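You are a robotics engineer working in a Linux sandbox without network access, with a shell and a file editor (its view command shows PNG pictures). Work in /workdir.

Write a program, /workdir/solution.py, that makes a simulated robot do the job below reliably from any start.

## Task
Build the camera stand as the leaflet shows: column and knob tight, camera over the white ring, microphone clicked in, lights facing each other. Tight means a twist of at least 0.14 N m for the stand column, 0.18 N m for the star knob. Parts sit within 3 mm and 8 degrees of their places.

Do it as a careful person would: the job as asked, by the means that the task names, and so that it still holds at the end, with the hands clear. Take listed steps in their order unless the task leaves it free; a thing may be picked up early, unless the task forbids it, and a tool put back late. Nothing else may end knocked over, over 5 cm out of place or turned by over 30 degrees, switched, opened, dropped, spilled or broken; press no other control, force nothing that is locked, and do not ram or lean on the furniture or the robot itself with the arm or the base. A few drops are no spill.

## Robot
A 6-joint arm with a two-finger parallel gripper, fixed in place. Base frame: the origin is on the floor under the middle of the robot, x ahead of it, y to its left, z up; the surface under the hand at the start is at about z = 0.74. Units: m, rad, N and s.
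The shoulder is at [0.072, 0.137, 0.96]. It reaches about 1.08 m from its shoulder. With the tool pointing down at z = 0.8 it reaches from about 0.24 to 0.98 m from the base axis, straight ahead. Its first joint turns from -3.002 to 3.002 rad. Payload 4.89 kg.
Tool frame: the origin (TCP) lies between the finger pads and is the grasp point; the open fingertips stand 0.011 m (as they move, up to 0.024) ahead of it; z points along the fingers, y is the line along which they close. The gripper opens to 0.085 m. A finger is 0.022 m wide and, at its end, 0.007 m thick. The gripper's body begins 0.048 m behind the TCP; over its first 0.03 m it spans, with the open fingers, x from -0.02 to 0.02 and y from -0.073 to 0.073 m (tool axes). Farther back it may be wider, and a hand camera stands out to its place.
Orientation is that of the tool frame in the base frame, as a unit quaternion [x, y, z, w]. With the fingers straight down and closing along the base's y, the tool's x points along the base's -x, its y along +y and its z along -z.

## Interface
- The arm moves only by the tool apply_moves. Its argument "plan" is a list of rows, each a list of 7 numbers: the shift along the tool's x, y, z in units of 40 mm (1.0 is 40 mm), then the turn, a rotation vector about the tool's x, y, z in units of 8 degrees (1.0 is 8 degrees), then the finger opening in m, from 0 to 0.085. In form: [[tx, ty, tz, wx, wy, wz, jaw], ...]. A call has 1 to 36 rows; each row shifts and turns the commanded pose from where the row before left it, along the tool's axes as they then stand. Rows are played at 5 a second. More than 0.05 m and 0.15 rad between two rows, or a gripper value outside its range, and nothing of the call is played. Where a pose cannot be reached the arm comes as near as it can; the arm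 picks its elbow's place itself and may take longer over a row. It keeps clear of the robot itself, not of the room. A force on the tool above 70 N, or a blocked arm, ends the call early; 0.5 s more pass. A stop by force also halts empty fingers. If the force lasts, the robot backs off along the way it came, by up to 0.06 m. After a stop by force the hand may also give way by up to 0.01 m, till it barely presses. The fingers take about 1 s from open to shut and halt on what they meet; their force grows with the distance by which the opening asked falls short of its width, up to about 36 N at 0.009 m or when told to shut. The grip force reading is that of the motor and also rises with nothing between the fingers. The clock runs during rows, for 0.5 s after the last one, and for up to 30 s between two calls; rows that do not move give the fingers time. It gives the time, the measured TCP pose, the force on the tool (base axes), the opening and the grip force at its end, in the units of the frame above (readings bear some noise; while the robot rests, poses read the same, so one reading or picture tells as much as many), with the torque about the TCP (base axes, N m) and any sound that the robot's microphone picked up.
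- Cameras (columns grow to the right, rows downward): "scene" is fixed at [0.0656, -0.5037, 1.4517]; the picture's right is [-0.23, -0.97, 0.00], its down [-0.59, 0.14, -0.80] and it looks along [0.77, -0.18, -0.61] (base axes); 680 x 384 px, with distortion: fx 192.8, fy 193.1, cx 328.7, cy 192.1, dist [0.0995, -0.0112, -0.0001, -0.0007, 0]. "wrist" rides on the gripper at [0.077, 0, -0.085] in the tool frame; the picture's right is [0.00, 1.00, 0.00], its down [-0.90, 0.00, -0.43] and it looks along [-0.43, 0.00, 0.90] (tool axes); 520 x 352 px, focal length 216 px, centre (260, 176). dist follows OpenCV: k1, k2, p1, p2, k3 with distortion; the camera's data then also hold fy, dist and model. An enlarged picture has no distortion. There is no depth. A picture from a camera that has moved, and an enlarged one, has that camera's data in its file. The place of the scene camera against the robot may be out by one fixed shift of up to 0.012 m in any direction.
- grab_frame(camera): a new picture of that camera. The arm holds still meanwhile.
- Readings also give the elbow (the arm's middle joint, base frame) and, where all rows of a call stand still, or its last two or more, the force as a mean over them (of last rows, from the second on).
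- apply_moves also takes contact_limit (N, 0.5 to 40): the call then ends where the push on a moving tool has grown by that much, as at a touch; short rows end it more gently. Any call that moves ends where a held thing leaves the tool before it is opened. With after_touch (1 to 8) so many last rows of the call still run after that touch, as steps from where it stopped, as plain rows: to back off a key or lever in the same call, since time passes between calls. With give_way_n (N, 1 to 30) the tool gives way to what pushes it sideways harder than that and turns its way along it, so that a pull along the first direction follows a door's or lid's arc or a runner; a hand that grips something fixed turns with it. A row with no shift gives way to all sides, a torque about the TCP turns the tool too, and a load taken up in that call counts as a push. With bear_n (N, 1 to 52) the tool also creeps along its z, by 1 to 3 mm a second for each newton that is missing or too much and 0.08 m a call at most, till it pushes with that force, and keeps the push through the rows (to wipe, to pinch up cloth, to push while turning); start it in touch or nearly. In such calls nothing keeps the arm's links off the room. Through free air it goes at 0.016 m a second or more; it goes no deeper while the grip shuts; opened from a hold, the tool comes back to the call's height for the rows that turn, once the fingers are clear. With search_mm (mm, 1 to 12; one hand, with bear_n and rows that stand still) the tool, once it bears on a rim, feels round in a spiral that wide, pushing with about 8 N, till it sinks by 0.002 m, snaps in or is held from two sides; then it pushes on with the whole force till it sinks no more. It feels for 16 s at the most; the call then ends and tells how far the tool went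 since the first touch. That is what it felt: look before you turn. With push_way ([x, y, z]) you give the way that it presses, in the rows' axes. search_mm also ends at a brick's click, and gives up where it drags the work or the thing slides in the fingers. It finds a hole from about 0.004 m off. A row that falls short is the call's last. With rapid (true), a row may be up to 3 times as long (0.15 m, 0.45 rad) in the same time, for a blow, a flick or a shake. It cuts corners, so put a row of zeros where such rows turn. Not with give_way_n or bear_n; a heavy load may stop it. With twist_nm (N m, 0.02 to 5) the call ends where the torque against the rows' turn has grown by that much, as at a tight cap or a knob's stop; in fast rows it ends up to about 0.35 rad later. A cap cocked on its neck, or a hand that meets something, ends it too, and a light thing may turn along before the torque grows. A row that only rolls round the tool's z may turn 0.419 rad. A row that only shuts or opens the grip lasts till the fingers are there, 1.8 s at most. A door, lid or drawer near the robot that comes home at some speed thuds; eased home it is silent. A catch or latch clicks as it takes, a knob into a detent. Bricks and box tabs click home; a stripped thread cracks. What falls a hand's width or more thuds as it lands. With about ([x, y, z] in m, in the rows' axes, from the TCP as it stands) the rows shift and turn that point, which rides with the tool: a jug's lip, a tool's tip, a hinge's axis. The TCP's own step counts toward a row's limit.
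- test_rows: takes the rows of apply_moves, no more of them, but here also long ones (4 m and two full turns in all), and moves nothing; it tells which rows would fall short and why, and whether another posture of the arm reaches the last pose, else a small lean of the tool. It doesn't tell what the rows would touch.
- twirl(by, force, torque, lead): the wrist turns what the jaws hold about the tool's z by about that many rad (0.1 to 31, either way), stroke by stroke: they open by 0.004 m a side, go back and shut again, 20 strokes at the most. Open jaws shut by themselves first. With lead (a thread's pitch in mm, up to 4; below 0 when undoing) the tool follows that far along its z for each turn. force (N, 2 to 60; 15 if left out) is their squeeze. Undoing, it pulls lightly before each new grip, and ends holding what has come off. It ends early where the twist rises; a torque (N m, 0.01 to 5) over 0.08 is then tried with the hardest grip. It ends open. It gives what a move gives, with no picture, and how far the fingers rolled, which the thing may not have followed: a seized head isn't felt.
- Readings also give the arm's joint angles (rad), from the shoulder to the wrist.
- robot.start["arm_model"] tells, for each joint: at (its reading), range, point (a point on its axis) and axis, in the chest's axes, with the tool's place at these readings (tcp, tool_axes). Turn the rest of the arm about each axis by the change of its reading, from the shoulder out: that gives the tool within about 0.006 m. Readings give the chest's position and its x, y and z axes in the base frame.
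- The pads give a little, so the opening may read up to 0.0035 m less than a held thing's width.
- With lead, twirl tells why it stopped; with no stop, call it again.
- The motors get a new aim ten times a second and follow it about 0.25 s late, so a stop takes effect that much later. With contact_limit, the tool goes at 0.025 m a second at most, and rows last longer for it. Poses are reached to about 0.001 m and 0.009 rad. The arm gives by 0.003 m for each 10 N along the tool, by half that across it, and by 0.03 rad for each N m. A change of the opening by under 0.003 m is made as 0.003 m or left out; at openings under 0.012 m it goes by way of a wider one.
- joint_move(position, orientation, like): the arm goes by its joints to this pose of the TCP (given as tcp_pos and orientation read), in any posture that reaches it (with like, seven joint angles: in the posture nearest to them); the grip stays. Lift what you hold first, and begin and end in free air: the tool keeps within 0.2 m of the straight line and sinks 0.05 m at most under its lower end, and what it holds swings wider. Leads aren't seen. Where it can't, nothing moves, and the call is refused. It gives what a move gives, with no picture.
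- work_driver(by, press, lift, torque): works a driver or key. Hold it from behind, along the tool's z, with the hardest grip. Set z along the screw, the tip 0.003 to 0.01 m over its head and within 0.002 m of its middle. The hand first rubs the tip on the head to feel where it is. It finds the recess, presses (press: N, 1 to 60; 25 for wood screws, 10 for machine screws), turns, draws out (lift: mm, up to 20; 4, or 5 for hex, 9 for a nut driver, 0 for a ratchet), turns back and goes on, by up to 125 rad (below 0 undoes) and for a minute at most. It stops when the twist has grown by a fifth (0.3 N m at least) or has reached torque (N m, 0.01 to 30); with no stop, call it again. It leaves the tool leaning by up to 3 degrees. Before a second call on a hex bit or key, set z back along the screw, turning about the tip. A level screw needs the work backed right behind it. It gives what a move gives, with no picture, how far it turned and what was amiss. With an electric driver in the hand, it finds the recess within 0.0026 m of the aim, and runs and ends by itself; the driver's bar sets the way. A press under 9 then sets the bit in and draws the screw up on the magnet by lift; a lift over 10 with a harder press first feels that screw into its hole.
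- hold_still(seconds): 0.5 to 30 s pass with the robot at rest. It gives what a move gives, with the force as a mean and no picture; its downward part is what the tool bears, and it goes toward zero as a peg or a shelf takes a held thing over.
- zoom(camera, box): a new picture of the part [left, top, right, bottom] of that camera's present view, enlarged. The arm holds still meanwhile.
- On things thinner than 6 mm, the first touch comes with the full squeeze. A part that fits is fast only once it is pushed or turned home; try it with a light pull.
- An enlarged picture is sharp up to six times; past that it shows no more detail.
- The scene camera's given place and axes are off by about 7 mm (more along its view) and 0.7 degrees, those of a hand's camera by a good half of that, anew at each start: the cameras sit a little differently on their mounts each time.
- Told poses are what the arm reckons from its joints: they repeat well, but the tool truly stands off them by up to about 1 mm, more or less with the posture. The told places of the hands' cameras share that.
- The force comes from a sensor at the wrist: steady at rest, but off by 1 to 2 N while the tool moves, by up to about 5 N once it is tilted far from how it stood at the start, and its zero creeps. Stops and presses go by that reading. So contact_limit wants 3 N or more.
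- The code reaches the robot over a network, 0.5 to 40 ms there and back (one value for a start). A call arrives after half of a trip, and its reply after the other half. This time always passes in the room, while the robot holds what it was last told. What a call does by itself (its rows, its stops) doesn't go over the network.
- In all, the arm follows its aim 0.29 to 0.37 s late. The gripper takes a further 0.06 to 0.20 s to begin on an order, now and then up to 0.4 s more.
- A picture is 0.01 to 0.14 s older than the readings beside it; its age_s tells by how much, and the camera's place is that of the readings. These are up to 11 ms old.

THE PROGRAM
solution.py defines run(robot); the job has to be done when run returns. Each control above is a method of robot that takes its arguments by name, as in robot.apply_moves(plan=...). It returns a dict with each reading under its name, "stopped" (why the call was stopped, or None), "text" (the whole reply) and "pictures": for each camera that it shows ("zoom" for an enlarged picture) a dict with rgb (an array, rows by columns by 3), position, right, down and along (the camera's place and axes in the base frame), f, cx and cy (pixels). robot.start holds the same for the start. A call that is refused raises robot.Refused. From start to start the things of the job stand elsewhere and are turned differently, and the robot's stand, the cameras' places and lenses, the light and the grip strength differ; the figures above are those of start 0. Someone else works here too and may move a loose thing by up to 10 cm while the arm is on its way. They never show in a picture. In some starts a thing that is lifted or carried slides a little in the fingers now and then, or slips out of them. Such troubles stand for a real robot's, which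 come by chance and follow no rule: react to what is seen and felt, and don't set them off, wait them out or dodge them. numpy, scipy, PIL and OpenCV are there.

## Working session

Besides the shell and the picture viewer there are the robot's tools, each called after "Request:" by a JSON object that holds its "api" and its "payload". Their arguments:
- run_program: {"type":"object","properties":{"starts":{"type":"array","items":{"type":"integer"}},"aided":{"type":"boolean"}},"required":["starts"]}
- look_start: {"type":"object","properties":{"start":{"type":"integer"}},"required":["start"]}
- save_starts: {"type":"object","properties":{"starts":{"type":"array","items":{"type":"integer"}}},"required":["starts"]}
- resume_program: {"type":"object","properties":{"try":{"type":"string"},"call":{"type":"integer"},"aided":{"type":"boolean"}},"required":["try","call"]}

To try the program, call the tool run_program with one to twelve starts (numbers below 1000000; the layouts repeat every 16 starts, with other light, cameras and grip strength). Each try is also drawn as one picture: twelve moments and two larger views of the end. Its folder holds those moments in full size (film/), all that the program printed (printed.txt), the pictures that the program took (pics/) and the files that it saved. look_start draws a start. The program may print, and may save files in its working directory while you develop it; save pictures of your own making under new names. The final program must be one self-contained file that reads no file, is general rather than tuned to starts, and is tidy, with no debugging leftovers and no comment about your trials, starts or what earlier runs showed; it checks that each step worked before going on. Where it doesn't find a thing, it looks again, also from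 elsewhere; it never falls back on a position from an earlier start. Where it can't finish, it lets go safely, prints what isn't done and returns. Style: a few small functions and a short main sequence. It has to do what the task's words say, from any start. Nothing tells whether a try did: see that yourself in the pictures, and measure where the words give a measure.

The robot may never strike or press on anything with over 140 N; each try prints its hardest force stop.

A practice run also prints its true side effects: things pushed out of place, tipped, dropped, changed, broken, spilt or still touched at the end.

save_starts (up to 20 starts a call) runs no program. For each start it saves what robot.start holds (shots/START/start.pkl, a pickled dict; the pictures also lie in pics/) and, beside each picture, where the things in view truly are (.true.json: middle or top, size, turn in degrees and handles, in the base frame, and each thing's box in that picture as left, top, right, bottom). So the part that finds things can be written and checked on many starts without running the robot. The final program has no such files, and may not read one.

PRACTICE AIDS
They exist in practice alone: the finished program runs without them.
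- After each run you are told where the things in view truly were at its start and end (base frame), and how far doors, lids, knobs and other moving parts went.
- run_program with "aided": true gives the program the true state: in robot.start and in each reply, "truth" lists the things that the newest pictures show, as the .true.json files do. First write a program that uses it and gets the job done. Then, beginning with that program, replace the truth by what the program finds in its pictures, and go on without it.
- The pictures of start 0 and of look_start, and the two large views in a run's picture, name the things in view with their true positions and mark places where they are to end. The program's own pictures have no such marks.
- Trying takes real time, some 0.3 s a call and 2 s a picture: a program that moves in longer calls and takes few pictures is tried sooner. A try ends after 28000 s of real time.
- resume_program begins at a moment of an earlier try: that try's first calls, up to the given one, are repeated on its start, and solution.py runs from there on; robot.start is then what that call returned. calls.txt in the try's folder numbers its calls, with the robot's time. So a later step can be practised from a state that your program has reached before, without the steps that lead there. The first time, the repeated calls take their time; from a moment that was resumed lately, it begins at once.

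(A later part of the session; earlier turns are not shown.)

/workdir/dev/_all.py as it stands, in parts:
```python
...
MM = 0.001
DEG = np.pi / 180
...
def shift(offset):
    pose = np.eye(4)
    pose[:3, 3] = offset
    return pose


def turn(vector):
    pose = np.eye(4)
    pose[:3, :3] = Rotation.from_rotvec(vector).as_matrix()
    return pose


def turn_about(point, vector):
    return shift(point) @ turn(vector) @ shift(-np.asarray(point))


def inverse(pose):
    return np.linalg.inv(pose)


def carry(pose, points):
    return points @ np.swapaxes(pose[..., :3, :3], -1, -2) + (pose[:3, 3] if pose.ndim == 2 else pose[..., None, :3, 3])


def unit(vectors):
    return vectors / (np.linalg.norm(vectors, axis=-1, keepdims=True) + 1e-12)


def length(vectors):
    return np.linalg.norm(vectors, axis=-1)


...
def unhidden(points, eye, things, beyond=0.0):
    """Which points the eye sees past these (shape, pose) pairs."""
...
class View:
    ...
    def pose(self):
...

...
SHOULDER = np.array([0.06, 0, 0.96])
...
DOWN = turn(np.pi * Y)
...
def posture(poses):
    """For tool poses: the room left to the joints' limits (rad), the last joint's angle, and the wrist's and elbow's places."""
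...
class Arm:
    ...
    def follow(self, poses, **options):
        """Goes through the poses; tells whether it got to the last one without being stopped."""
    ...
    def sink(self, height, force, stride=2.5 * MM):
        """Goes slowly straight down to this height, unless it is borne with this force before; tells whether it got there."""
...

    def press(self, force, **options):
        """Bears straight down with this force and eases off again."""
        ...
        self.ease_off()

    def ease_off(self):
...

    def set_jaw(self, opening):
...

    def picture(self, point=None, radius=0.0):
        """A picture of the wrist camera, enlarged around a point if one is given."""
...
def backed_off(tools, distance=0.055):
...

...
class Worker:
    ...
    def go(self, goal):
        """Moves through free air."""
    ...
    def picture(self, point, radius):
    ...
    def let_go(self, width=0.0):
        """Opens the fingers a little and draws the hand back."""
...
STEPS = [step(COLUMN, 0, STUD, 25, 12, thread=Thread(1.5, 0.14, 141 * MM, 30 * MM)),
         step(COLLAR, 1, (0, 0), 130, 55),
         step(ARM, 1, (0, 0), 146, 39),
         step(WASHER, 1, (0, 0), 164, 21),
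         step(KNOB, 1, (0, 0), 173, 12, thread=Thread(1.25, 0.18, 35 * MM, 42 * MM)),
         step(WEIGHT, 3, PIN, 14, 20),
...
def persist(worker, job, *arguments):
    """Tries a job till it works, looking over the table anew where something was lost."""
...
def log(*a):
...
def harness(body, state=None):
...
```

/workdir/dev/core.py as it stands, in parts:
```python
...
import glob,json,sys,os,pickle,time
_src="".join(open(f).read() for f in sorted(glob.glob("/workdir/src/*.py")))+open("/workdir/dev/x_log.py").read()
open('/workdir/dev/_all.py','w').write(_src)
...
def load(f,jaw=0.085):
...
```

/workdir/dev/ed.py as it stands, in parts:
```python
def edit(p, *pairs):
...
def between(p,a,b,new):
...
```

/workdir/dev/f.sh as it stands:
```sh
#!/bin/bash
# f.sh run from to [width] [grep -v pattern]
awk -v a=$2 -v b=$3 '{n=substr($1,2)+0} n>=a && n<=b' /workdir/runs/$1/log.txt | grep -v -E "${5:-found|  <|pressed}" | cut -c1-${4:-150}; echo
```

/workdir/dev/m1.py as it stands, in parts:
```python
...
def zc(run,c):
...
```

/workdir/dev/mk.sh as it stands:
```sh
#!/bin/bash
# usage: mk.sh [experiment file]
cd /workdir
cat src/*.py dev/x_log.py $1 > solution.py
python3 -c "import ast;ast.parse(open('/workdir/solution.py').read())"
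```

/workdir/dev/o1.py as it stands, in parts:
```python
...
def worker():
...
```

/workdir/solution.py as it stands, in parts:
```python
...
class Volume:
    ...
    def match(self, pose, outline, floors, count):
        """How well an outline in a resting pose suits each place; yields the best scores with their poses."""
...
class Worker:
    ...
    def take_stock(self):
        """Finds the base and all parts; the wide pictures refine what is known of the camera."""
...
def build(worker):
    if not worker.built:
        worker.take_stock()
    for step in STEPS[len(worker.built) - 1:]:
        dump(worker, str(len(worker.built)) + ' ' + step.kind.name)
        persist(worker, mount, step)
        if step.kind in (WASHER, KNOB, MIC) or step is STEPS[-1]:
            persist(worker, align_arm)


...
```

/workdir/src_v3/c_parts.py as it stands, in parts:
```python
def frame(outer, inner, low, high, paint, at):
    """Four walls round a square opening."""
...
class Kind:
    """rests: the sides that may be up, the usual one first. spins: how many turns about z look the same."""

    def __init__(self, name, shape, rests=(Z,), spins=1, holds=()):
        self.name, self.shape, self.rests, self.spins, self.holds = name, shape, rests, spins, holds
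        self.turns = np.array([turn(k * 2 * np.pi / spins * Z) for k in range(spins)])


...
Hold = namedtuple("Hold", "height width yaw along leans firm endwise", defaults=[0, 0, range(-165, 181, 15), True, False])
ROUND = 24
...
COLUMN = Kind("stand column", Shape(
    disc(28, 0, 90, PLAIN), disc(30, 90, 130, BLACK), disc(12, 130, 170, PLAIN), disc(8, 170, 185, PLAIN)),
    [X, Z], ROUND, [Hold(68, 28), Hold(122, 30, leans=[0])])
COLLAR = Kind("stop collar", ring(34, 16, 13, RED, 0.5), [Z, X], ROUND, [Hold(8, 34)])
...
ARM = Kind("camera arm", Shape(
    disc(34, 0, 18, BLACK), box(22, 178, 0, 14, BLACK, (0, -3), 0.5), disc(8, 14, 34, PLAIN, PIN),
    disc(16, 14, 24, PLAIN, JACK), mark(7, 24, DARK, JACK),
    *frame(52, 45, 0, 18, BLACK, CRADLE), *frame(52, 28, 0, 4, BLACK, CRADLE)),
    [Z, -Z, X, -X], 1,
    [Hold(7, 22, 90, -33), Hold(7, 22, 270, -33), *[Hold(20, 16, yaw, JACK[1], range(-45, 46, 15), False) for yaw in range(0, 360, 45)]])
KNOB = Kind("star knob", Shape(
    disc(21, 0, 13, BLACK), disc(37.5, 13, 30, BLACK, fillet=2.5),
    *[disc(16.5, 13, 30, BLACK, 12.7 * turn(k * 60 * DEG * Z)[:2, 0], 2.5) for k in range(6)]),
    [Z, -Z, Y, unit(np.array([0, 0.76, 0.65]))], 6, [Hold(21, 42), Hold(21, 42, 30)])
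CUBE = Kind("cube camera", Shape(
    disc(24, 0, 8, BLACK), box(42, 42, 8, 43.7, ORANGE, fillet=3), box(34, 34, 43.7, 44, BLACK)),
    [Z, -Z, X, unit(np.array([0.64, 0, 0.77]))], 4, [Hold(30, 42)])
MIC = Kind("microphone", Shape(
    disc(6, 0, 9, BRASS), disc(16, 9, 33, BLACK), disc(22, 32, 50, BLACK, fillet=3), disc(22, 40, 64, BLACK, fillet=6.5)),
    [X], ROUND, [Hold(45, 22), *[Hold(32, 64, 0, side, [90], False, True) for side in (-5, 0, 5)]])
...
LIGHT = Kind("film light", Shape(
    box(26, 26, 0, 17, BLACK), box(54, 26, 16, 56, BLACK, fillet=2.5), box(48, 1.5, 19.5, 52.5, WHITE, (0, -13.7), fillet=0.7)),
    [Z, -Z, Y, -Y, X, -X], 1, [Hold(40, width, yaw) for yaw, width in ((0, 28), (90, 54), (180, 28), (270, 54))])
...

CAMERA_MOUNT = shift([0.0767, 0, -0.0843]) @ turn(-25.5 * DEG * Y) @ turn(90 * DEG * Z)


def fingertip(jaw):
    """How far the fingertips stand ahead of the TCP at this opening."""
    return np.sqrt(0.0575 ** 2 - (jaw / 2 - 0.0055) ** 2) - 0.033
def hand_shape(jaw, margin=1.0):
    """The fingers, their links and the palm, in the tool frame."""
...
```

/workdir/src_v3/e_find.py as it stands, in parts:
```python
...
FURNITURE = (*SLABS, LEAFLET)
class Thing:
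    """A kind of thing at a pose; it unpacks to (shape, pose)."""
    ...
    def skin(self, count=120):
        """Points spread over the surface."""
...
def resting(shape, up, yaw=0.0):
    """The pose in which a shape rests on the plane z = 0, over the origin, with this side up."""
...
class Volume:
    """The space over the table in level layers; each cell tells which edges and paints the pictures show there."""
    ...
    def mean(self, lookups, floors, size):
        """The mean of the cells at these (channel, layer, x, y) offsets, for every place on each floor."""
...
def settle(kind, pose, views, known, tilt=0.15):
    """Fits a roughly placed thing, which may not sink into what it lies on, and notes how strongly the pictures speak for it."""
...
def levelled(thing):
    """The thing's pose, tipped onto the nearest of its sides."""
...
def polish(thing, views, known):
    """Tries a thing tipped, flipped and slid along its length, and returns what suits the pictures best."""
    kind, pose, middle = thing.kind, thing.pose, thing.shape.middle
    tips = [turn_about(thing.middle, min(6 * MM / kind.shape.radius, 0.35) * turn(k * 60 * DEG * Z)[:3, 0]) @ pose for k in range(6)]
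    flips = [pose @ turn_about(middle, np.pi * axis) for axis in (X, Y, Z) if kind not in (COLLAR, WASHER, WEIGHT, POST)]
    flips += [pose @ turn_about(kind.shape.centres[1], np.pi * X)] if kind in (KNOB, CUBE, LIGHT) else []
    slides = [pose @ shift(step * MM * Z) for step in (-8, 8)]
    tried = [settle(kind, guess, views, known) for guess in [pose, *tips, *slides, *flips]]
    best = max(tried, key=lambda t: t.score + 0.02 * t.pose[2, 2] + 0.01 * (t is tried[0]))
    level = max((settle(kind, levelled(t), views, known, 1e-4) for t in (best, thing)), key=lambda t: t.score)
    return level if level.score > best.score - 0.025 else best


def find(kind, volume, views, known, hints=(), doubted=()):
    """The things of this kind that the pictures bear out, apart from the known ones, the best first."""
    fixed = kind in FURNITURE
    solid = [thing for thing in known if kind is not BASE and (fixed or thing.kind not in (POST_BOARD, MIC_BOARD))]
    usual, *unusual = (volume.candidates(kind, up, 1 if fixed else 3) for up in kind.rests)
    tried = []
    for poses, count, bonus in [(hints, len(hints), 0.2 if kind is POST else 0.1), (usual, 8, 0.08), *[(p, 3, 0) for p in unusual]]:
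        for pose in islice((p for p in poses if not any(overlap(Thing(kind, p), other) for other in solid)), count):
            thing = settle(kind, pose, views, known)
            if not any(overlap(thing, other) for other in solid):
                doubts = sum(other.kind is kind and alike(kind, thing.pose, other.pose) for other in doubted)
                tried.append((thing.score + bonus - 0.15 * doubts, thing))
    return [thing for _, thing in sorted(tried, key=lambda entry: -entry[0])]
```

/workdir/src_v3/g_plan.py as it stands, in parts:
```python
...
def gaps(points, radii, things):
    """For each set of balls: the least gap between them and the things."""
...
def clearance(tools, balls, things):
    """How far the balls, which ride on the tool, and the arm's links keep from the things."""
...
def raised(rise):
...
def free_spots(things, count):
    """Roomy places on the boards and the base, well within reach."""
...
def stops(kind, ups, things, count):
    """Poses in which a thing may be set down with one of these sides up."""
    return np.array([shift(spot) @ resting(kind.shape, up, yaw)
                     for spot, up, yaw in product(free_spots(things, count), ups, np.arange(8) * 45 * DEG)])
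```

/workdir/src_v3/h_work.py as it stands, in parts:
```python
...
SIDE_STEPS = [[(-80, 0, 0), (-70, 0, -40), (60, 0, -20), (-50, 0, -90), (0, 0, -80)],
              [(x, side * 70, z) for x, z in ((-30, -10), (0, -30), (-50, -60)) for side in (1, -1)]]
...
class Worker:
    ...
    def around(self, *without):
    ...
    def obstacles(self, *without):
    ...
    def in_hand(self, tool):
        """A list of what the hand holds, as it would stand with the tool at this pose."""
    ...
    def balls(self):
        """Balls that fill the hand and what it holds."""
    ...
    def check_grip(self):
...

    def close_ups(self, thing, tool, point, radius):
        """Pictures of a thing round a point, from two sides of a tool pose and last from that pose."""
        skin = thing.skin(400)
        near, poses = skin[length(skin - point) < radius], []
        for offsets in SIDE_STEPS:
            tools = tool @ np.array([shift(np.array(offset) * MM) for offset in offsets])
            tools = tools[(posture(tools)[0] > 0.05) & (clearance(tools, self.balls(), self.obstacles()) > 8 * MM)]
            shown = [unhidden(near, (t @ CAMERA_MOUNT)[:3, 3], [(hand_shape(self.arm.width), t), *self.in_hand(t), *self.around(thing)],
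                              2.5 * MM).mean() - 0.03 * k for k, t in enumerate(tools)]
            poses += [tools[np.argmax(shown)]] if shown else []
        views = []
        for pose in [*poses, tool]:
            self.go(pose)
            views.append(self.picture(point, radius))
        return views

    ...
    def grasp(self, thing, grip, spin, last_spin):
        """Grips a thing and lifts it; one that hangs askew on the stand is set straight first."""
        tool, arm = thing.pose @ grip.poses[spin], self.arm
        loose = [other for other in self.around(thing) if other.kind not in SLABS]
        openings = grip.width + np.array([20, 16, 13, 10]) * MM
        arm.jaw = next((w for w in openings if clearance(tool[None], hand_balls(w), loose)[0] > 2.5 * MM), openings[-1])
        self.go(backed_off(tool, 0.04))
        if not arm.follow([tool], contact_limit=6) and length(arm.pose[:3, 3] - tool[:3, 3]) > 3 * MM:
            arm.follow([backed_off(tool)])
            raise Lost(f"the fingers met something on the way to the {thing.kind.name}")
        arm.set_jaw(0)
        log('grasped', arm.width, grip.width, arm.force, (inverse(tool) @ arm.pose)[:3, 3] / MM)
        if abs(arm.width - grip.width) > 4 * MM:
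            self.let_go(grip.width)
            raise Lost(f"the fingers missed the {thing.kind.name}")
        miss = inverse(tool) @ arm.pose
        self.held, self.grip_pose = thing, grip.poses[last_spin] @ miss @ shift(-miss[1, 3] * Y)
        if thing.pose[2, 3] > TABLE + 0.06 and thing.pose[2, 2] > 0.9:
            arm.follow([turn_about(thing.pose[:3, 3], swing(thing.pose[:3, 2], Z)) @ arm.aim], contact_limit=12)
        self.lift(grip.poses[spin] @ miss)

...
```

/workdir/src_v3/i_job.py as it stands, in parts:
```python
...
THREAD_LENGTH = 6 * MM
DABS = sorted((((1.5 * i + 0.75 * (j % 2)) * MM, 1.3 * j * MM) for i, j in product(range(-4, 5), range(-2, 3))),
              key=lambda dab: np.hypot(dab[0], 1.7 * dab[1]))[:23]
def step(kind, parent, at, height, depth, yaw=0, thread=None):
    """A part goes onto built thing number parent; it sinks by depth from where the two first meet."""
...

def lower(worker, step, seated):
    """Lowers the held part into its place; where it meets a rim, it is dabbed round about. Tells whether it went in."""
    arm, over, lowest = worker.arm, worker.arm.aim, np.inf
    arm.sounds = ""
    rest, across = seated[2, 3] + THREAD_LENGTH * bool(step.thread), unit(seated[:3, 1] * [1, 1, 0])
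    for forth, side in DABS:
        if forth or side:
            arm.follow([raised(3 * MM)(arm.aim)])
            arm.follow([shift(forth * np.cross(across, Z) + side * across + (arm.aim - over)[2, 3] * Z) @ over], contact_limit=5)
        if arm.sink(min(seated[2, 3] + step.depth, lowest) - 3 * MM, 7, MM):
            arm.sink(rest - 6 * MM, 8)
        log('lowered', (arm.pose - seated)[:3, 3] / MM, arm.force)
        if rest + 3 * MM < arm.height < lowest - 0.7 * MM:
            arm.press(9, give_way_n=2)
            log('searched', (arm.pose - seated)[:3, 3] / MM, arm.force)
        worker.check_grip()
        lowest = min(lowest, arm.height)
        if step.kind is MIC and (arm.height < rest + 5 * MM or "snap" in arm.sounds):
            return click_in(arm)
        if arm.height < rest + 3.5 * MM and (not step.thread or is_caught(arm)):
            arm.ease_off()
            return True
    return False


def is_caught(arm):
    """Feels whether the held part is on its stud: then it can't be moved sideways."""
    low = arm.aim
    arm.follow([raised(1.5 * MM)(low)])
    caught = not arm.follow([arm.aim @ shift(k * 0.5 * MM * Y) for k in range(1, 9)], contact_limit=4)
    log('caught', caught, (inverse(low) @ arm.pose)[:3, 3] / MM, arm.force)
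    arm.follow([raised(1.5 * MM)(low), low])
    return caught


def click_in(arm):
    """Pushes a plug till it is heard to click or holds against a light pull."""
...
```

```bash
cd /workdir/dev; python3 - <<'E'
from ed import *
edit('src/e_find.py',
 ("if kind in (KNOB, CUBE, LIGHT) else []","if kind in (COLUMN, KNOB, CUBE, LIGHT) else []"),
 ("""    slides = [pose @ shift(step * MM * Z) for step in (-8, 8)]
    tried = [settle(kind, guess, views, known) for guess in [pose, *tips, *slides, *flips]]""",
  """    rolls = [pose @ turn_about(middle, angle * DEG * Y) for angle in (-40, -20, 20, 40) if kind is ARM]
    slides = [pose @ shift(step * MM * Z) for step in (-8, 8)]
    tried = [settle(kind, guess, views, known) for guess in [pose, *tips, *rolls, *slides, *flips]]"""),
 ('"""Tries a thing tipped, flipped and slid along its length,','"""Tries a thing tipped, rolled, flipped and slid along its length,'),
 ("for up in kind.rests)\n    tried","for up in [*kind.rests, *kind.slants])\n    tried"))
edit('src/c_parts.py',
 ('''    """rests: the sides that may be up, the usual one first. spins: how many turns about z look the same."""

    def __init__(self, name, shape, rests=(Z,), spins=1, holds=()):
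        self.name, self.shape, self.rests, self.spins, self.holds = name, shape, rests, spins, holds
''','''    """A kind of thing, in its own frame.

    rests: the sides that may be up, the usual one first. spins: how many turns about z look the same.
    holds: places for the fingers. slants: the ways that may be up where it lies with one end on something.
    """

    def __init__(self, name, shape, rests=(Z,), spins=1, holds=(), slants=()):
        self.name, self.shape, self.rests, self.spins, self.holds, self.slants = name, shape, rests, spins, holds, slants
'''),
 ("[X, Z], ROUND, [Hold(68, 28), Hold(122, 30, leans=[0])])","[X, Z], ROUND, [Hold(68, 28), Hold(122, 30, leans=[0])], [unit(X + 0.12 * Z), unit(X - 0.12 * Z)])"),
 ("False) for yaw in range(0, 360, 45)]])","False) for yaw in range(0, 360, 45)]],\n    [unit(Z + 0.15 * Y), unit(Z - 0.15 * Y)])"))
edit('src/g_plan.py',
 ('''    """Poses in which a thing may be set down with one of these sides up."""
    return np.array([shift(spot) @ resting(kind.shape, up, yaw)
                     for spot, up, yaw in product(free_spots(things, count), ups, np.arange(8) * 45 * DEG)])
''','''    """Poses in which a thing may be set down clear of the others, with one of these sides up."""
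    poses = np.array([shift(spot) @ resting(kind.shape, up, yaw)
                      for spot, up, yaw in product(free_spots(things, count), ups, np.arange(8) * 45 * DEG)])
    gap = gaps(carry(raised(6 * MM)(poses), kind.shape.skin), np.zeros(len(kind.shape.skin)), things)
    return poses[gap > min(5 * MM, gap.max() - MM)]
'''))
edit('src/h_work.py',
 ('''        near, poses = skin[length(skin - point) < radius], []
        for offsets in SIDE_STEPS:
            tools = tool @ np.array([shift(np.array(offset) * MM) for offset in offsets])
            tools = tools[(posture(tools)[0] > 0.05) & (clearance(tools, self.balls(), self.obstacles()) > 8 * MM)]
            shown = [unhidden(near, (t @ CAMERA_MOUNT)[:3, 3], [(hand_shape(self.arm.width), t), *self.in_hand(t), *self.around(thing)],
                              2.5 * MM).mean() - 0.03 * k for k, t in enumerate(tools)]
            poses += [tools[np.argmax(shown)]] if shown else []
''','''        near, poses, inward = skin[length(skin - point) < radius], [], unit((SHOULDER - point) * [1, 1, 0])
        for offsets in SIDE_STEPS:
            tools = np.array([shift(pull * inward) @ tool @ shift(np.array(offset) * MM) for pull in (0, 0.05, 0.1) for offset in offsets])
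            tools = tools[(posture(tools)[0] > 0.05) & (clearance(tools, self.balls(), self.obstacles()) > 8 * MM)]
            shown = [self.in_sight(near, t, self.around(thing)).mean() - 0.03 * k for k, t in enumerate(tools)]
            poses += [tools[np.argmax(shown)]] if shown else []
'''),
 ('''    def close_ups(self''','''    def in_sight(self, points, tool, others):
        """Which points the camera would see with the tool at this pose."""
        camera = tool @ CAMERA_MOUNT
        local = carry(inverse(camera), points)
        return ((np.abs(local[:, :2]) < local[:, 2:] * FIELD).all(1) &
                unhidden(points, camera[:3, 3], [(hand_shape(self.arm.width), tool), *self.in_hand(tool), *others], 2.5 * MM))

    def close_ups(self'''),
 ("if abs(arm.width - grip.width) > 4 * MM:","if not -4 * MM < arm.width - grip.width < 2.5 * MM:"))
edit('src/c_parts.py',("turn(90 * DEG * Z)\n\n\ndef fingertip","turn(90 * DEG * Z)\nFIELD = np.array([1.15, 0.78])\n\n\ndef fingertip"))
between('src/i_job.py','def lower(','def is_caught','''def lower(worker, step, seated):
    """Lowers the held part into its place; where it meets a rim, it is dabbed round about. Tells whether it went in.

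    A part that has slid out of the fingers a little is home too early: it then shows by not getting away sideways.
    """
    arm, over, lowest, bound = worker.arm, worker.arm.aim, np.inf, 0
    arm.sounds = ""
    rest, across = seated[2, 3] + THREAD_LENGTH * bool(step.thread), unit(seated[:3, 1] * [1, 1, 0])
    for forth, side in DABS:
        if forth or side:
            arm.follow([raised(3 * MM)(arm.aim)])
            aside = shift(forth * np.cross(across, Z) + side * across + (arm.aim - over)[2, 3] * Z) @ over
            bound += not arm.follow([aside], contact_limit=5) or arm.height < seated[2, 3] + step.depth - 2 * MM
        if arm.sink(min(seated[2, 3] + step.depth, lowest) - 3 * MM, 7, MM):
            arm.sink(rest - 6 * MM, 8)
        log('lowered', (arm.pose - seated)[:3, 3] / MM, arm.force, bound)
        if rest + 3 * MM < arm.height < lowest - 0.7 * MM:
            arm.press(9, give_way_n=2)
            log('searched', (arm.pose - seated)[:3, 3] / MM, arm.force)
        worker.check_grip()
        lowest = min(lowest, arm.height)
        if step.kind is MIC and (arm.height < rest + 5 * MM or bound > 4 or "snap" in arm.sounds):
            return click_in(arm)
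        if (arm.height < rest + 3.5 * MM or bound > 4) and (not step.thread or is_caught(arm)):
            arm.ease_off()
            return True
    return False


''')
E
cat ed.py; python3 o3.py | tail -1; cat >> o3.py <<'E'
w.go=lambda p:print('go',p[:3,3].round(3),w.in_sight(near,p,w.around(thing)).mean()); w.picture=lambda *a:None
w.close_ups(thing,tool,point,.04)
S=stops(ARM,ARM.rests,w.around(),4); print(len(S))
V=[load(f) for f in zc(run,338)[-3:]]
d=pickle.load(open(f'/workdir/runs/{run}/state_3.pkl','rb'))
vol=Volume(V,V[-1].pose[:2,3],(.2,.2)); known=[t for t in built+lying if t.kind in FURNITURE]
t=find(ARM,vol,V,known)[0]; print(t.score,np.arccos(t.pose[2,2])/DEG)
l=Thing(ARM,levelled(t)); u=polish(l,V,known); print(u.score,np.arccos(u.pose[2,2])/DEG)
E
python3 o3.py | tail -6
```

```text
def edit(p, *pairs):
    p='/workdir/'+p; s=open(p).read()
    for a,b in pairs:
        assert s.count(a)==1,(p,a,s.count(a))
        s=s.replace(a,b)
    open(p,'w').write(s)
def between(p,a,b,new):
    p='/workdir/'+p; s=open(p).read(); i=s.index(a); j=s.index(b,i) if b else len(s)
    open(p,'w').write(s[:i]+new+s[j:])
[-0.25 -0.25 -0.25 -0.25 -0.25 -0.25] [130.  51. 130. 130. 130. 130.] [np.float64(1.0), np.float64(1.0), np.float64(0.37), np.float64(0.37), np.float64(1.0), np.float64(1.0)]
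go [ 0.731 -0.131  1.045] 0.0
go [ 0.757 -0.054  0.991] 0.0
go [ 0.773 -0.132  0.997] 0.0
70
0.4881922322976031 10.829697266330218
0.7396766661840233 26.84037636792151
```

```bash
cd /workdir/dev; python3 - <<'E'
from ed import *
edit('src/h_work.py',
 ('''        near, poses, inward = skin[length(skin - point) < radius], [], unit((SHOULDER - point) * [1, 1, 0])
        for offsets in SIDE_STEPS:
            tools = np.array([shift(pull * inward) @ tool @ shift(np.array(offset) * MM) for pull in (0, 0.05, 0.1) for offset in offsets])
''','''        near, poses = skin[length(skin - point) < radius], []
        leaned = [turn_about(point, angle * DEG * unit(np.cross(Z, SHOULDER - point))) @ tool for angle in (0, 10, 20)]
        for offsets in SIDE_STEPS:
            tools = np.array([start @ shift(np.array(offset) * MM) for start in leaned for offset in offsets])
'''),
 ('''            shown = [self.in_sight(near, t, self.around(thing)).mean() - 0.03 * k for k, t in enumerate(tools)]
''','''            shown = [unhidden(near, (t @ CAMERA_MOUNT)[:3, 3], [(hand_shape(self.arm.width), t), *self.in_hand(t), *self.around(thing)],
                              2.5 * MM).mean() - 0.03 * k for k, t in enumerate(tools)]
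'''))
between('src/h_work.py','    def in_sight','    def close_ups','')
edit('src/c_parts.py',("FIELD = np.array([1.15, 0.78])\n",""))
s=open('o3.py').read().replace("w.in_sight(near,p,w.around(thing)).mean()","unhidden(near,(p@CAMERA_MOUNT)[:3,3],[(hand_shape(.022),p),*w.in_hand(p),*w.around(thing)],2.5*MM).mean()").split("S=stops")[0]
open('o3.py','w').write(s)
E
python3 o3.py | tail -3; cd ..; cat > dev/e11.py <<'E'
def body(w):
    for step in STEPS[2:3]: persist(w, mount, step)
run=harness(body,'027_start42/state_3.pkl')
E
dev/mk.sh dev/e11.py; grep STATE runs/027_start42/log.txt | sed -n 3p; grep STATE runs/027_start30/log.txt | sed -n 10p
```

```text
go [ 0.731 -0.131  1.045] 0.0
go [ 0.799 -0.062  0.991] 1.0
go [ 0.773 -0.132  0.997] 0.0
[218 598s] ===== STATE 3 camera arm
[585 1355s] ===== STATE 10 lamp post
```

Request:
{"api": "resume_program", "payload": {"try": "027_start42", "call": 218, "aided": true}}

```text
start 42: the program ran to its end; ended at 701 s after 55 calls; force stops 0; side effects: none; picture: runs/028_start42/film.png
truly, at the start (base frame, m): camera stand base middle [0.75, -0.14, 0.76], turned -93.0 degrees; stop collar middle [0.943, 0.181, 0.752], turned -139.0 degrees; camera arm middle [0.818, -0.576, 0.764], turned 89.0 degrees; brass washer middle [0.731, 0.116, 0.752], turned -118.0 degrees; counterweight middle [0.752, -0.435, 0.759], turned 111.0 degrees; cube camera middle [0.895, -0.439, 0.77], turned -10.0 degrees; lamp post middle [0.878, 0.24, 0.798], turned -90.0 degrees; film light middle [0.782, 0.27, 0.776], turned 28.0 degrees; lamp post middle [0.878, 0.18, 0.798], turned -90.0 degrees; film light middle [0.925, 0.277, 0.776], turned 112.0 degrees; stand column middle [0.665, 0.178, 0.763],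 turned 70.0 degrees; star knob middle [0.644, -0.386, 0.763], turned 140.0 degrees; microphone middle [0.817, -0.369, 0.759], turned 7.0 degrees; white parts board middle [0.763, 0.16, 0.754], turned -90.0 degrees
truly, at the end (base frame, m): camera stand base middle [0.723, -0.131, 0.76], turned -92.0 degrees; stop collar middle [0.792, -0.134, 0.903], turned -142.0 degrees; camera arm middle [0.765, -0.133, 0.927], turned -92.0 degrees; brass washer middle [0.731, 0.116, 0.752], turned -118.0 degrees; counterweight middle [0.752, -0.435, 0.759], turned 111.0 degrees; cube camera middle [0.895, -0.439, 0.77], turned -10.0 degrees; lamp post middle [0.878, 0.24, 0.798], turned -90.0 degrees; film light middle [0.782, 0.27, 0.776], turned 28.0 degrees; lamp post middle [0.878, 0.18, 0.798], turned -90.0 degrees; film light middle [0.925, 0.277, 0.776], turned 112.0 degrees; stand column middle [0.793, -0.134, 0.857], turned -166.0 degrees; star knob middle [0.644, -0.386, 0.763], turned 140.0 degrees; microphone middle [0.818, -0.376, 0.759], turned -82.0 degrees
truly, parts that move: door lever turns from 0 (shut) to 40 (open) degrees: -0 at the start, -0 to -0 on the way, -0 at the end
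```

```bash
cd /workdir; dev/f.sh 028_start42 0 999 150 | head -14; cat > dev/e11.py <<'E'
def body(w):
    for step in STEPS[9:10]: persist(w, mount, step)
run=harness(body,'027_start30/state_10.pkl')
E
dev/mk.sh dev/e11.py
```

```text
[220 600s] grip camera arm 1.88 direct 1.88 lean 30 stop None
[231 619s] inspect camera arm 0.75 err [0.7 0.2 0.5] tilt 17v17 yaw 0.3 [-0.349 -0.88   0.366]
[231 619s] grip camera arm 1.8 direct 1.8 lean 30 stop None
[234 630s] grasped 0.0221 0.022 [1.28 0.29 0.72] [0.233 0.147 0.059]
[239 644s]    MOVED camera arm [0.724, -0.131, 1.035] -92.0 0
[239 644s]    MOVED microphone [0.818, -0.376, 0.759] -82.0 91
[242 648s]    MOVED camera arm [0.795, -0.063, 0.98] -93.0 10
[247 654s]    MOVED camera arm [0.767, -0.133, 0.987] -93.0 0
[247 654s] parent stand column 0.66 err [ 1.   0.  -0.7] tilt 0v0 [ 1.094 -0.446 -0.216] -0.0
[248 654s] held camera arm 0.83 err [0.1 0.7 0.5] tilt 0v0 yaw 0.5 0 [0.83 0.88 0.88] [-0.947  0.219 -0.372] [ 0.028 -0.319  0.015]
[250 659s] trimmed [-0.2  0.3 47.5]
[252 665s] lowered [-0.7 -0.2 22. ] [-3.7  1.6 -0.9] 0
[254 671s] searched [-1.279 -0.048  0.601] [-2.2  1.4  2.5]
[260 680s]    MOVED camera arm [0.765, -0.133, 0.927] -92.0 3
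```

Request:
{"api": "resume_program", "payload": {"try": "027_start30", "call": 585, "aided": true}}

```text
start 30: the program ran to its end; ended at 1438 s after 54 calls; force stops 0; side effects: none; picture: runs/029_start30/film.png
truly, at the start (base frame, m): camera stand base middle [0.599, -0.13, 0.76], turned -92.0 degrees; stop collar middle [0.787, 0.231, 0.753], turned -108.0 degrees; camera arm middle [0.67, -0.579, 0.764], turned 120.0 degrees; brass washer middle [0.648, 0.085, 0.752], turned -18.0 degrees; counterweight middle [0.486, -0.408, 0.759], turned -179.0 degrees; cube camera middle [0.725, -0.437, 0.77], turned -50.0 degrees; lamp post middle [0.728, 0.24, 0.798], turned -90.0 degrees; film light middle [0.669, 0.182, 0.776], turned 150.0 degrees; lamp post middle [0.728, 0.18, 0.798], turned -90.0 degrees; film light middle [0.584, 0.346, 0.754], turned -1.0 degrees; stand column middle [0.595, 0.114, 0.763], turned 173.0 degrees; star knob middle [0.587, -0.367, 0.763], turned -111.0 degrees; microphone middle [0.691, -0.366, 0.759], turned 69.0 degrees; white parts board middle [0.613, 0.16, 0.754], turned -90.0 degrees
truly, at the end (base frame, m): camera stand base middle [0.599, -0.13, 0.76], turned -92.0 degrees; stop collar middle [0.669, -0.133, 0.903], turned -114.0 degrees; camera arm middle [0.641, -0.132, 0.928], turned -92.0 degrees; brass washer middle [0.669, -0.133, 0.933], turned -25.0 degrees; counterweight middle [0.739, -0.135, 0.936], turned -152.0 degrees; cube camera middle [0.554, -0.13, 0.929], turned -1.0 degrees; lamp post middle [0.558, -0.014, 0.809], turned -92.0 degrees; film light middle [0.669, 0.182, 0.776], turned 149.0 degrees; lamp post middle [0.55, -0.243, 0.809], turned -91.0 degrees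; film light middle [0.584, 0.346, 0.754], turned -1.0 degrees; stand column middle [0.668, -0.133, 0.857], turned -56.0 degrees; star knob middle [0.668, -0.133, 0.953], turned -116.0 degrees; microphone middle [0.609, -0.131, 0.958], turned 46.0 degrees
```

```bash
cd /workdir; dev/f.sh 029_start30 0 999 150 | head -20; dev/f.sh 028_start42 260 999 150 | head -5
```

```text
[587 1357s] grip lamp post 0.0 direct 0.0 lean 0 stop None
[598 1374s] inspect lamp post 0.6 err [-0.3 -0.5 -0.4] tilt 0v0 yaw 0.1 [ 0.207 -0.332 -0.703]
[598 1374s] grip lamp post 0.0 direct 0.0 lean 0 stop None
[601 1380s] grasped 0.0139 0.014 [0.68 0.25 0.6 ] [-0.452  0.095 -0.298]
[607 1390s]    MOVED lamp post [0.637, -0.016, 0.84] -92.0 1
[610 1393s]    MOVED lamp post [0.59, 0.055, 0.85] -92.0 0
[612 1394s]    MOVED lamp post [0.557, -0.014, 0.84] -92.0 0
[612 1394s] parent base 0.69 err [-0.3 -0.8  0. ] tilt 0v0 yaw 0.1 [ 0.797 -0.537 -0.13 ] -0.1
[613 1394s] held lamp post 0.61 err [-0.6 -0.2 -2.8] tilt 4v0 yaw 0.1 5 [0.44 0.47 0.61] [-1.4 -0.5 14.4] [ 0.2  3.4 -0. ]
[616 1399s] trimmed [-0.3  0.1 30.7]
[618 1404s] lowered [-0.9  0.3 18.8] [-0.1 -0.3  1.5] 0
[620 1409s] searched [-0.8 -0.  18.8] [ 1.  -0.2  5.4]
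[624 1416s] lowered [-2.4  0.4 -1.6] [ 2.3  0.  -5. ] 1
[629 1425s]    MOVED lamp post [0.558, -0.014, 0.809] -92.0 0
[633 1428s] inspect lamp post 0.56 err [-1.3  0.   0.8] tilt 0v0 yaw 1.2 [ 1.6 -0.1  2.5]
[633 1428s] misfit [0.839 1.29  0.992]
[639 1438s] FINAL column 0.9, collar 0.3, arm 0.3, washer 0.6, knob 0.8, counterweight 0.3, camera 0.8, microphone 0.2, post 1.3, post 0.8, light 452.
[639 1438s] END 6 s cpu

[260 680s]    MOVED camera arm [0.765, -0.133, 0.927] -92.0 3
[268 689s] inspect camera arm 0.79 err [0.4 0.4 0.7] tilt 3v3 yaw 0.0 [ 0.179  0.36  -0.609]
[268 689s] misfit [0.4 1.3 3.2]
[273 701s] FINAL column 1.1, collar 1.9, arm 1.8 dz-1.0 t3, washer 315.2 dz-181.5 FAIL, knob 349.5 dz-190.0 FAIL, counterweight 364.5 dz-177.0 FAIL, c
[273 701s] END 12 s cpu
```

```bash
cd /workdir; for d in runs/027_* runs/025_*; do echo -n "${d#runs/} "; awk '/STATE/{s=$5} /arm yaw/{printf "%s:%s ", s, $NF} /tight\?/{printf "T(%s %.2f) ", $4,$5}' $d/log.txt; echo; done | cut -c1-170; grep -h twirl -A0 runs/027_start34/log.txt | head; grep -h "'by'" runs/027_start34/log.txt | cut -c1-400; ls dev
```

```text
027_start20 T(True -0.07) 4:0.23 T(True -0.01) 5:-1.9 5:0.11 8:0.11 12:0.05 
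027_start21 T(True -0.24) 4:0.02 T(True -0.25) 5:-1.96 5:-0.64 8:-0.8 8:-0.39 12:-0.17 
027_start27 T(True -0.24) 4:-0.54 4:-0.47 4:-0.6 T(True -0.25) 5:-1.43 5:-0.36 8:-0.35 12:-0.35 
027_start30 T(True -0.23) 4:0.7 T(True -0.01) 5:-0.97 5:0.33 8:0.34 10:0.39 10:0.37 11:0.6 12:0.52 
027_start34 T(True -0.25) 4:0.07 T(True -0.26) 5:-1.66 5:-0.65 8:-0.77 12:-0.8 
027_start35 T(True -0.25) 4:-0.19 4:-0.16 T(True -0.07) 5:-2.43 5:-0.18 8:-0.22 12:-0.22 
027_start36 T(True -0.23) 4:0.65 T(True -0.24) 5:0.88 5:0.42 8:0.22 12:0.17 
027_start38 T(True -0.22) 4:0.3 T(True -0.25) 5:0.03 8:-0.03 12:0.03 12:-0.03 
027_start39 T(True -0.27) 4:0.25 4:0.24 T(True 0.00) 5:0.1 8:0.05 12:-0.07 
027_start41 T(True -0.14) 4:0.03 T(True -0.24) 5:0.08 8:0.07 12:0.1 
027_start42 T(True -0.24) 4:0.08 T(True -0.01) 5:-1.23 5:-0.3 8:-0.24 12:-0.23 
027_start43 T(True -0.22) 4:0.55 T(True -0.25) 5:1.04 5:0.21 8:0.21 12:0.31 
025_start19 T(True -0.24) 4:-0.11 T(True -0.26) 5:-1.43 5:-0.69 8:-0.81 12:-0.69 
025_start21 T(True -0.24) 4:0.03 T(True -0.21) 5:-1.58 5:-0.27 6:-0.9 8:-0.89 8:-0.95 12:-0.92 
025_start25 T(True -0.16) 4:-0.04 T(True -0.24) 5:0.04 8:0.02 12:0.02 
025_start26 T(True -0.25) 4:0.53 T(True -0.27) 5:2.58 5:1.15 8:1.29 8:1.04 12:1.05 12:0.89 
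025_start28 T(True -0.26) 4:0.32 T(True -0.06) 5:-0.77 8:-0.77 12:-0.88 
025_start29 T(True -0.26) 4:-0.52 T(True -0.23) 5:-2.95 5:-0.3 8:-0.18 12:-0.17 
025_start30 T(True -0.24) 4:1.06 4:0.1 T(True 0.00) 5:-1.45 5:0.08 8:0.24 12:0.19 
025_start32 T(True -0.26) 4:-0.48 T(True -0.08) 5:-2.35 5:-0.27 8:-0.5 12:-0.33 
025_start33 T(True -0.26) 4:0.31 T(True 0.03) 5:-0.75 8:-0.7 12:-0.53 
025_start36 T(True -0.25) 4:0.75 T(True -0.25) 5:-0.53 6:-0.14 8:-0.22 12:-0.25 12:-0.23 
025_start38 T(True -0.25) 
025_start47 T(True -0.25) 4:-0.37 T(True -0.24) 5:-0.48 8:-0.55 12:-0.52 
[111 317s]   < {'by': 25, 'force': 30, 'torque': 0.18200000000000002, 'lead': 1.5} force: [0.3, 0.5, 0.2] | mean force: [0.46, 0.14, 0.39] | fingers rolled: 18.326 | strokes: 7
[112 367s]   < {'by': 25, 'force': 30, 'torque': 0.18200000000000002, 'lead': 1.5} force: [0.3, 0.6, -0.6] | mean force: [0.41, 0.33, -0.43] | fingers rolled: 6.685 | strokes: 5 | stopped: the twist at the wrist rose to the torque asked for
[291 728s]   < {'by': 25, 'force': 30, 'torque': 0.23399999999999999, 'lead': 1.25} force: [0.0, 0.2, -0.5] | mean force: [0.29, 0.29, -0.57] | fingers rolled: 18.326 | strokes: 7
[292 795s]   < {'by': 25, 'force': 30, 'torque': 0.23399999999999999, 'lead': 1.25} force: [0.5, 0.1, -0.1] | mean force: [0.53, -0.02, -0.38] | fingers rolled: 15.708 | strokes: 6
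[293 834s]   < {'by': 25, 'force': 30, 'torque': 0.23399999999999999, 'lead': 1.25} force: [0.4, 0.6, -0.8] | mean force: [0.39, 0.35, -0.61] | fingers rolled: 3.979 | strokes: 4 | stopped: the twist at the wrist rose to the torque asked for
_all.py
cal0.npy
cal1.npy
cal10.npy
cal11.npy
cal12.npy
cal13.npy
cal14.npy
cal15.npy
cal2.npy
cal3.npy
cal4.npy
cal5.npy
cal6.npy
cal7.npy
cal8.npy
cal9.npy
core.py
crop.py
d1.py
d2.py
d3.py
d4.py
d5.py
d6.py
d7.py
d8.py
d9.py
e1.py
e10.py
e11.py
e2.py
e3.py
e4.py
e5.py
e6.py
e7.py
e8.py
e9.py
ed.py
f.sh
f1.py
f2.py
found0.pkl
found1.pkl
found10.pkl
found11.pkl
found12.pkl
found13.pkl
found14.pkl
found15.pkl
found2.pkl
found3.pkl
found4.pkl
found5.pkl
found6.pkl
found7.pkl
found8.pkl
found9.pkl
g1.py
g2.py
lst.py
m1.py
m14.npy
m3.npy
m_scene0.png
m_scene1.png
m_wrist0.png
m_wrist1.png
mf_005_start3.npy
mf_006_start14.npy
mk.sh
mont.py
o1
o1.py
o2
o2.py
o3.py
off.py
p1.py
p2.py
p3.py
p4.py
prof
q1.py
s1.py
s2.py
show.py
sift0.npy
sift1.npy
sift10.npy
sift11.npy
sift12.npy
sift13.npy
sift14.npy
sift15.npy
sift2.npy
sift3.npy
sift4.npy
sift5.npy
sift6.npy
sift7.npy
sift8.npy
sift9.npy
sum.sh
t.png
t2.png
t3.png
tile.py
tl.py
v1.py
x0.py
x_log.py
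```

```bash
cd /workdir; grep STATE runs/027_start35/log.txt | sed -n '2p;6p'; cat > dev/e11.py <<'E'
def yaws(w):
    w.arm.picture(w.built[1].middle+.1*Z,.1)
    log('yaws',[(t['name'].split()[-1],t['yaw'],t['centre'][2]) for t in LAST if t['name'] in ('star knob','stand column','camera arm','brass washer')])
def undo(w,part,thread):
    arm=w.arm
    tools = np.array([part.pose @ turn(k * 15 * DEG * Z) @ shift(thread.tool_height * Z) @ DOWN for k in range(24)])
    tool = tools[np.abs(posture(tools)[1]).argmin()]
    arm.jaw = thread.width + 16 * MM
    w.go(backed_off(tool, 0.035)); yaws(w)
    arm.follow([tool], contact_limit=8); m0=arm.reply['moment'][2]; arm.set_jaw(0); out=[]
    for k in range(24):
        arm.follow([arm.aim@turn(-1*DEG*Z),arm.aim@turn(-2*DEG*Z)]); out.append(round(arm.reply['moment'][2]-m0,2))
    log('undo',out); w.let_go(thread.width); yaws(w)
def body(w):
    undo(w,w.built[5],STEPS[4].thread)
run=harness(body,'027_start35/state_6.pkl')
E
dev/mk.sh dev/e11.py; grep -E "tight|arm yaw|'by'" runs/027_start35/log.txt | cut -c1-250
```

```text
[136 421s] ===== STATE 2 stop collar
[408 1091s] ===== STATE 6 counterweight
[119 348s]   < {'by': 25, 'force': 30, 'torque': 0.18200000000000002, 'lead': 1.5} force: [-0.3, 0.0, 0.6] | mean force: [-0.59, 0.1, 0.71] | fingers rolled: 18.326 | strokes: 7
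[120 397s]   < {'by': 25, 'force': 30, 'torque': 0.18200000000000002, 'lead': 1.5} force: [-0.3, 0.3, 0.8] | mean force: [-0.45, 0.45, 1.0] | fingers rolled: 6.667 | strokes: 5 | stopped: the twist at the wrist rose to the torque asked for
[123 403s] tight? True -0.25 0.0301
[281 708s] arm yaw camera arm 0.81 err [ 0.  -0.5 -0.5] tilt 3v3 yaw -0.1 -0.19
[328 786s] arm yaw camera arm 0.84 err [ 0.1 -0.9 -0.5] tilt 3v3 yaw -0.1 -0.16
[375 928s]   < {'by': 25, 'force': 30, 'torque': 0.23399999999999999, 'lead': 1.25} force: [0.2, 1.4, 0.5] | mean force: [0.24, 1.55, 0.54] | fingers rolled: 18.326 | strokes: 7
[376 998s]   < {'by': 25, 'force': 30, 'torque': 0.23399999999999999, 'lead': 1.25} force: [-0.4, 1.2, 0.7] | mean force: [-0.41, 1.07, 0.76] | fingers rolled: 15.708 | strokes: 6
[377 1039s]   < {'by': 25, 'force': 30, 'torque': 0.23399999999999999, 'lead': 1.25} force: [0.1, 1.6, 0.6] | mean force: [0.06, 1.18, 0.68] | fingers rolled: 5.044 | strokes: 4 | stopped: the twist at the wrist rose to the torque asked for
[380 1045s] tight? True -0.07 0.0409
[396 1066s] arm yaw camera arm 0.84 err [ 0.5  0.1 -0.2] tilt 0v0 yaw -0.3 -2.43
[408 1091s] arm yaw camera arm 0.81 err [ 0.8 -0.  -0.2] tilt 0v0 yaw -0.1 -0.18
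[541 1324s] arm yaw camera arm 0.84 err [ 0.8 -0.1 -0.2] tilt 0v0 yaw -0.1 -0.22
[703 1583s] arm yaw camera arm 0.82 err [ 0.7 -0.1 -0.3] tilt 1v0 yaw -0.1 -0.22
```

Request:
{"api": "resume_program", "payload": {"try": "027_start35", "call": 408, "aided": true}}

```text
start 35: the program ran to its end; ended at 1146 s after 37 calls; force stops 0; side effects: none; picture: runs/030_start35/film.png
truly, at the start (base frame, m): camera stand base middle [0.576, -0.135, 0.76], turned -89.0 degrees; stop collar middle [0.67, 0.133, 0.756], turned 38.0 degrees; camera arm middle [0.616, -0.585, 0.762], turned 101.0 degrees; brass washer middle [0.788, 0.242, 0.749], turned -119.0 degrees; counterweight middle [0.553, -0.445, 0.759], turned -23.0 degrees; cube camera middle [0.726, -0.405, 0.77], turned 1.0 degrees; lamp post middle [0.728, 0.24, 0.798], turned -90.0 degrees; film light middle [0.674, 0.283, 0.776], turned -62.0 degrees; lamp post middle [0.728, 0.18, 0.798], turned -90.0 degrees; film light middle [0.523, 0.287, 0.776], turned 161.0 degrees; stand column middle [0.625, 0.215, 0.763], turned -28.0 degrees; star knob middle [0.537, -0.352, 0.763], turned -175.0 degrees; microphone middle [0.89, -0.358, 0.751], turned 178.0 degrees; cream parts board middle [0.613, -0.44, 0.75], turned -90.0 degrees
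truly, at the end (base frame, m): camera stand base middle [0.577, -0.135, 0.76], turned -89.0 degrees; stop collar middle [0.646, -0.134, 0.903], turned 86.0 degrees; camera arm middle [0.628, -0.154, 0.928], turned -43.0 degrees; brass washer middle [0.647, -0.134, 0.934], turned -153.0 degrees; counterweight middle [0.553, -0.445, 0.759], turned -23.0 degrees; cube camera middle [0.726, -0.405, 0.77], turned 1.0 degrees; lamp post middle [0.728, 0.24, 0.798], turned -90.0 degrees; film light middle [0.674, 0.283, 0.776], turned -62.0 degrees; lamp post middle [0.728, 0.18, 0.798], turned -90.0 degrees; film light middle [0.523, 0.287, 0.776], turned 161.0 degrees; stand column middle [0.646, -0.134, 0.858], turned 80.0 degrees; star knob middle [0.646, -0.134, 0.953], turned 136.0 degrees; microphone middle [0.89, -0.358, 0.751], turned 178.0 degrees
```

```bash
cd /workdir; dev/f.sh 030_start35 0 999 330 "found|pressed|FINAL" | head -20
```

```text
[411 1094s] yaws [('arm', -89.0, 0.928), ('washer', 161.0, 0.933), ('column', 33.0, 0.858), ('knob', 88.0, 0.953)]
[437 1134s] undo [-0.25, -0.24, -0.22, -0.2, -0.2, -0.16, -0.17, -0.15, -0.13, -0.13, -0.11, -0.09, -0.07, -0.05, -0.06, -0.06, -0.04, -0.05, -0.06, -0.05, -0.04, -0.05, -0.05, -0.06]
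[440 1140s]    MOVED camera arm [0.628, -0.154, 0.928] -43.0 0
[440 1140s] yaws [('arm', -43.0, 0.928), ('washer', -153.0, 0.934), ('column', 80.0, 0.858), ('knob', 136.0, 0.953)]
[445 1146s] END 1 s cpu
```

```bash
cd /workdir; cat > dev/final.py <<'E'
import glob,re,ast
s="".join(open(f).read().rstrip('\n')+'\n\n\n' for f in sorted(glob.glob('/workdir/src/*.py'))).rstrip('\n')+'\n'
out=[]
for l in s.split('\n'):
    t=l.strip()
    if re.match(r'(log|check|dump)\(',t) or t.startswith('raw = ') or re.match(r'seen = Thing\(.*; seen\.score',t): continue
    out.append(l)
s='\n'.join(out)
a="    if not worker.built:\n        worker.take_stock()\n    for step in STEPS[len(worker.built) - 1:]:\n"
assert a in s
s=s.replace(a,"    worker.take_stock()\n    for step in STEPS:\n")
ast.parse(s); open('/workdir/solution.py','w').write(s)
print(len(s.split('\n')),'lines; longest',max(map(len,s.split('\n'))))
E
python3 dev/final.py; python3 -m pyflakes solution.py 2>&1 | head; grep -n -E "log\(|check\(|dump\(|me\(\)|open\(" solution.py | head; python3 - <<'E'
import ast,builtins,re
s=open('/workdir/solution.py').read(); t=ast.parse(s)
names=[n.id for n in ast.walk(t) if isinstance(n,ast.Name) and isinstance(n.ctx,ast.Load)]+[n.attr for n in ast.walk(t) if isinstance(n,ast.Attribute) and isinstance(n.ctx,ast.Load)]
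defs=[n.name for n in ast.walk(t) if isinstance(n,(ast.FunctionDef,ast.ClassDef))]+[n.id for n in ast.walk(t) if isinstance(n,ast.Name) and isinstance(n.ctx,ast.Store)]+[n.attr for n in ast.walk(t) if isinstance(n,ast.Attribute) and isinstance(n.ctx,ast.Store)]
print('unused',sorted({d for d in defs if d not in names and not d.startswith('__')}))
E
grep -n "\.picture()" solution.py; awk 'length>135{print FILENAME": "FNR": "length}' solution.py
```

```text
1447 lines; longest 147
python3.13: No module named pyflakes
unused ['BLUE', '_', 'run']
solution.py: 223: 147
solution.py: 235: 137
solution.py: 418: 138
solution.py: 523: 136
solution.py: 603: 137
solution.py: 1054: 136
solution.py: 1351: 137
solution.py: 1390: 139
```

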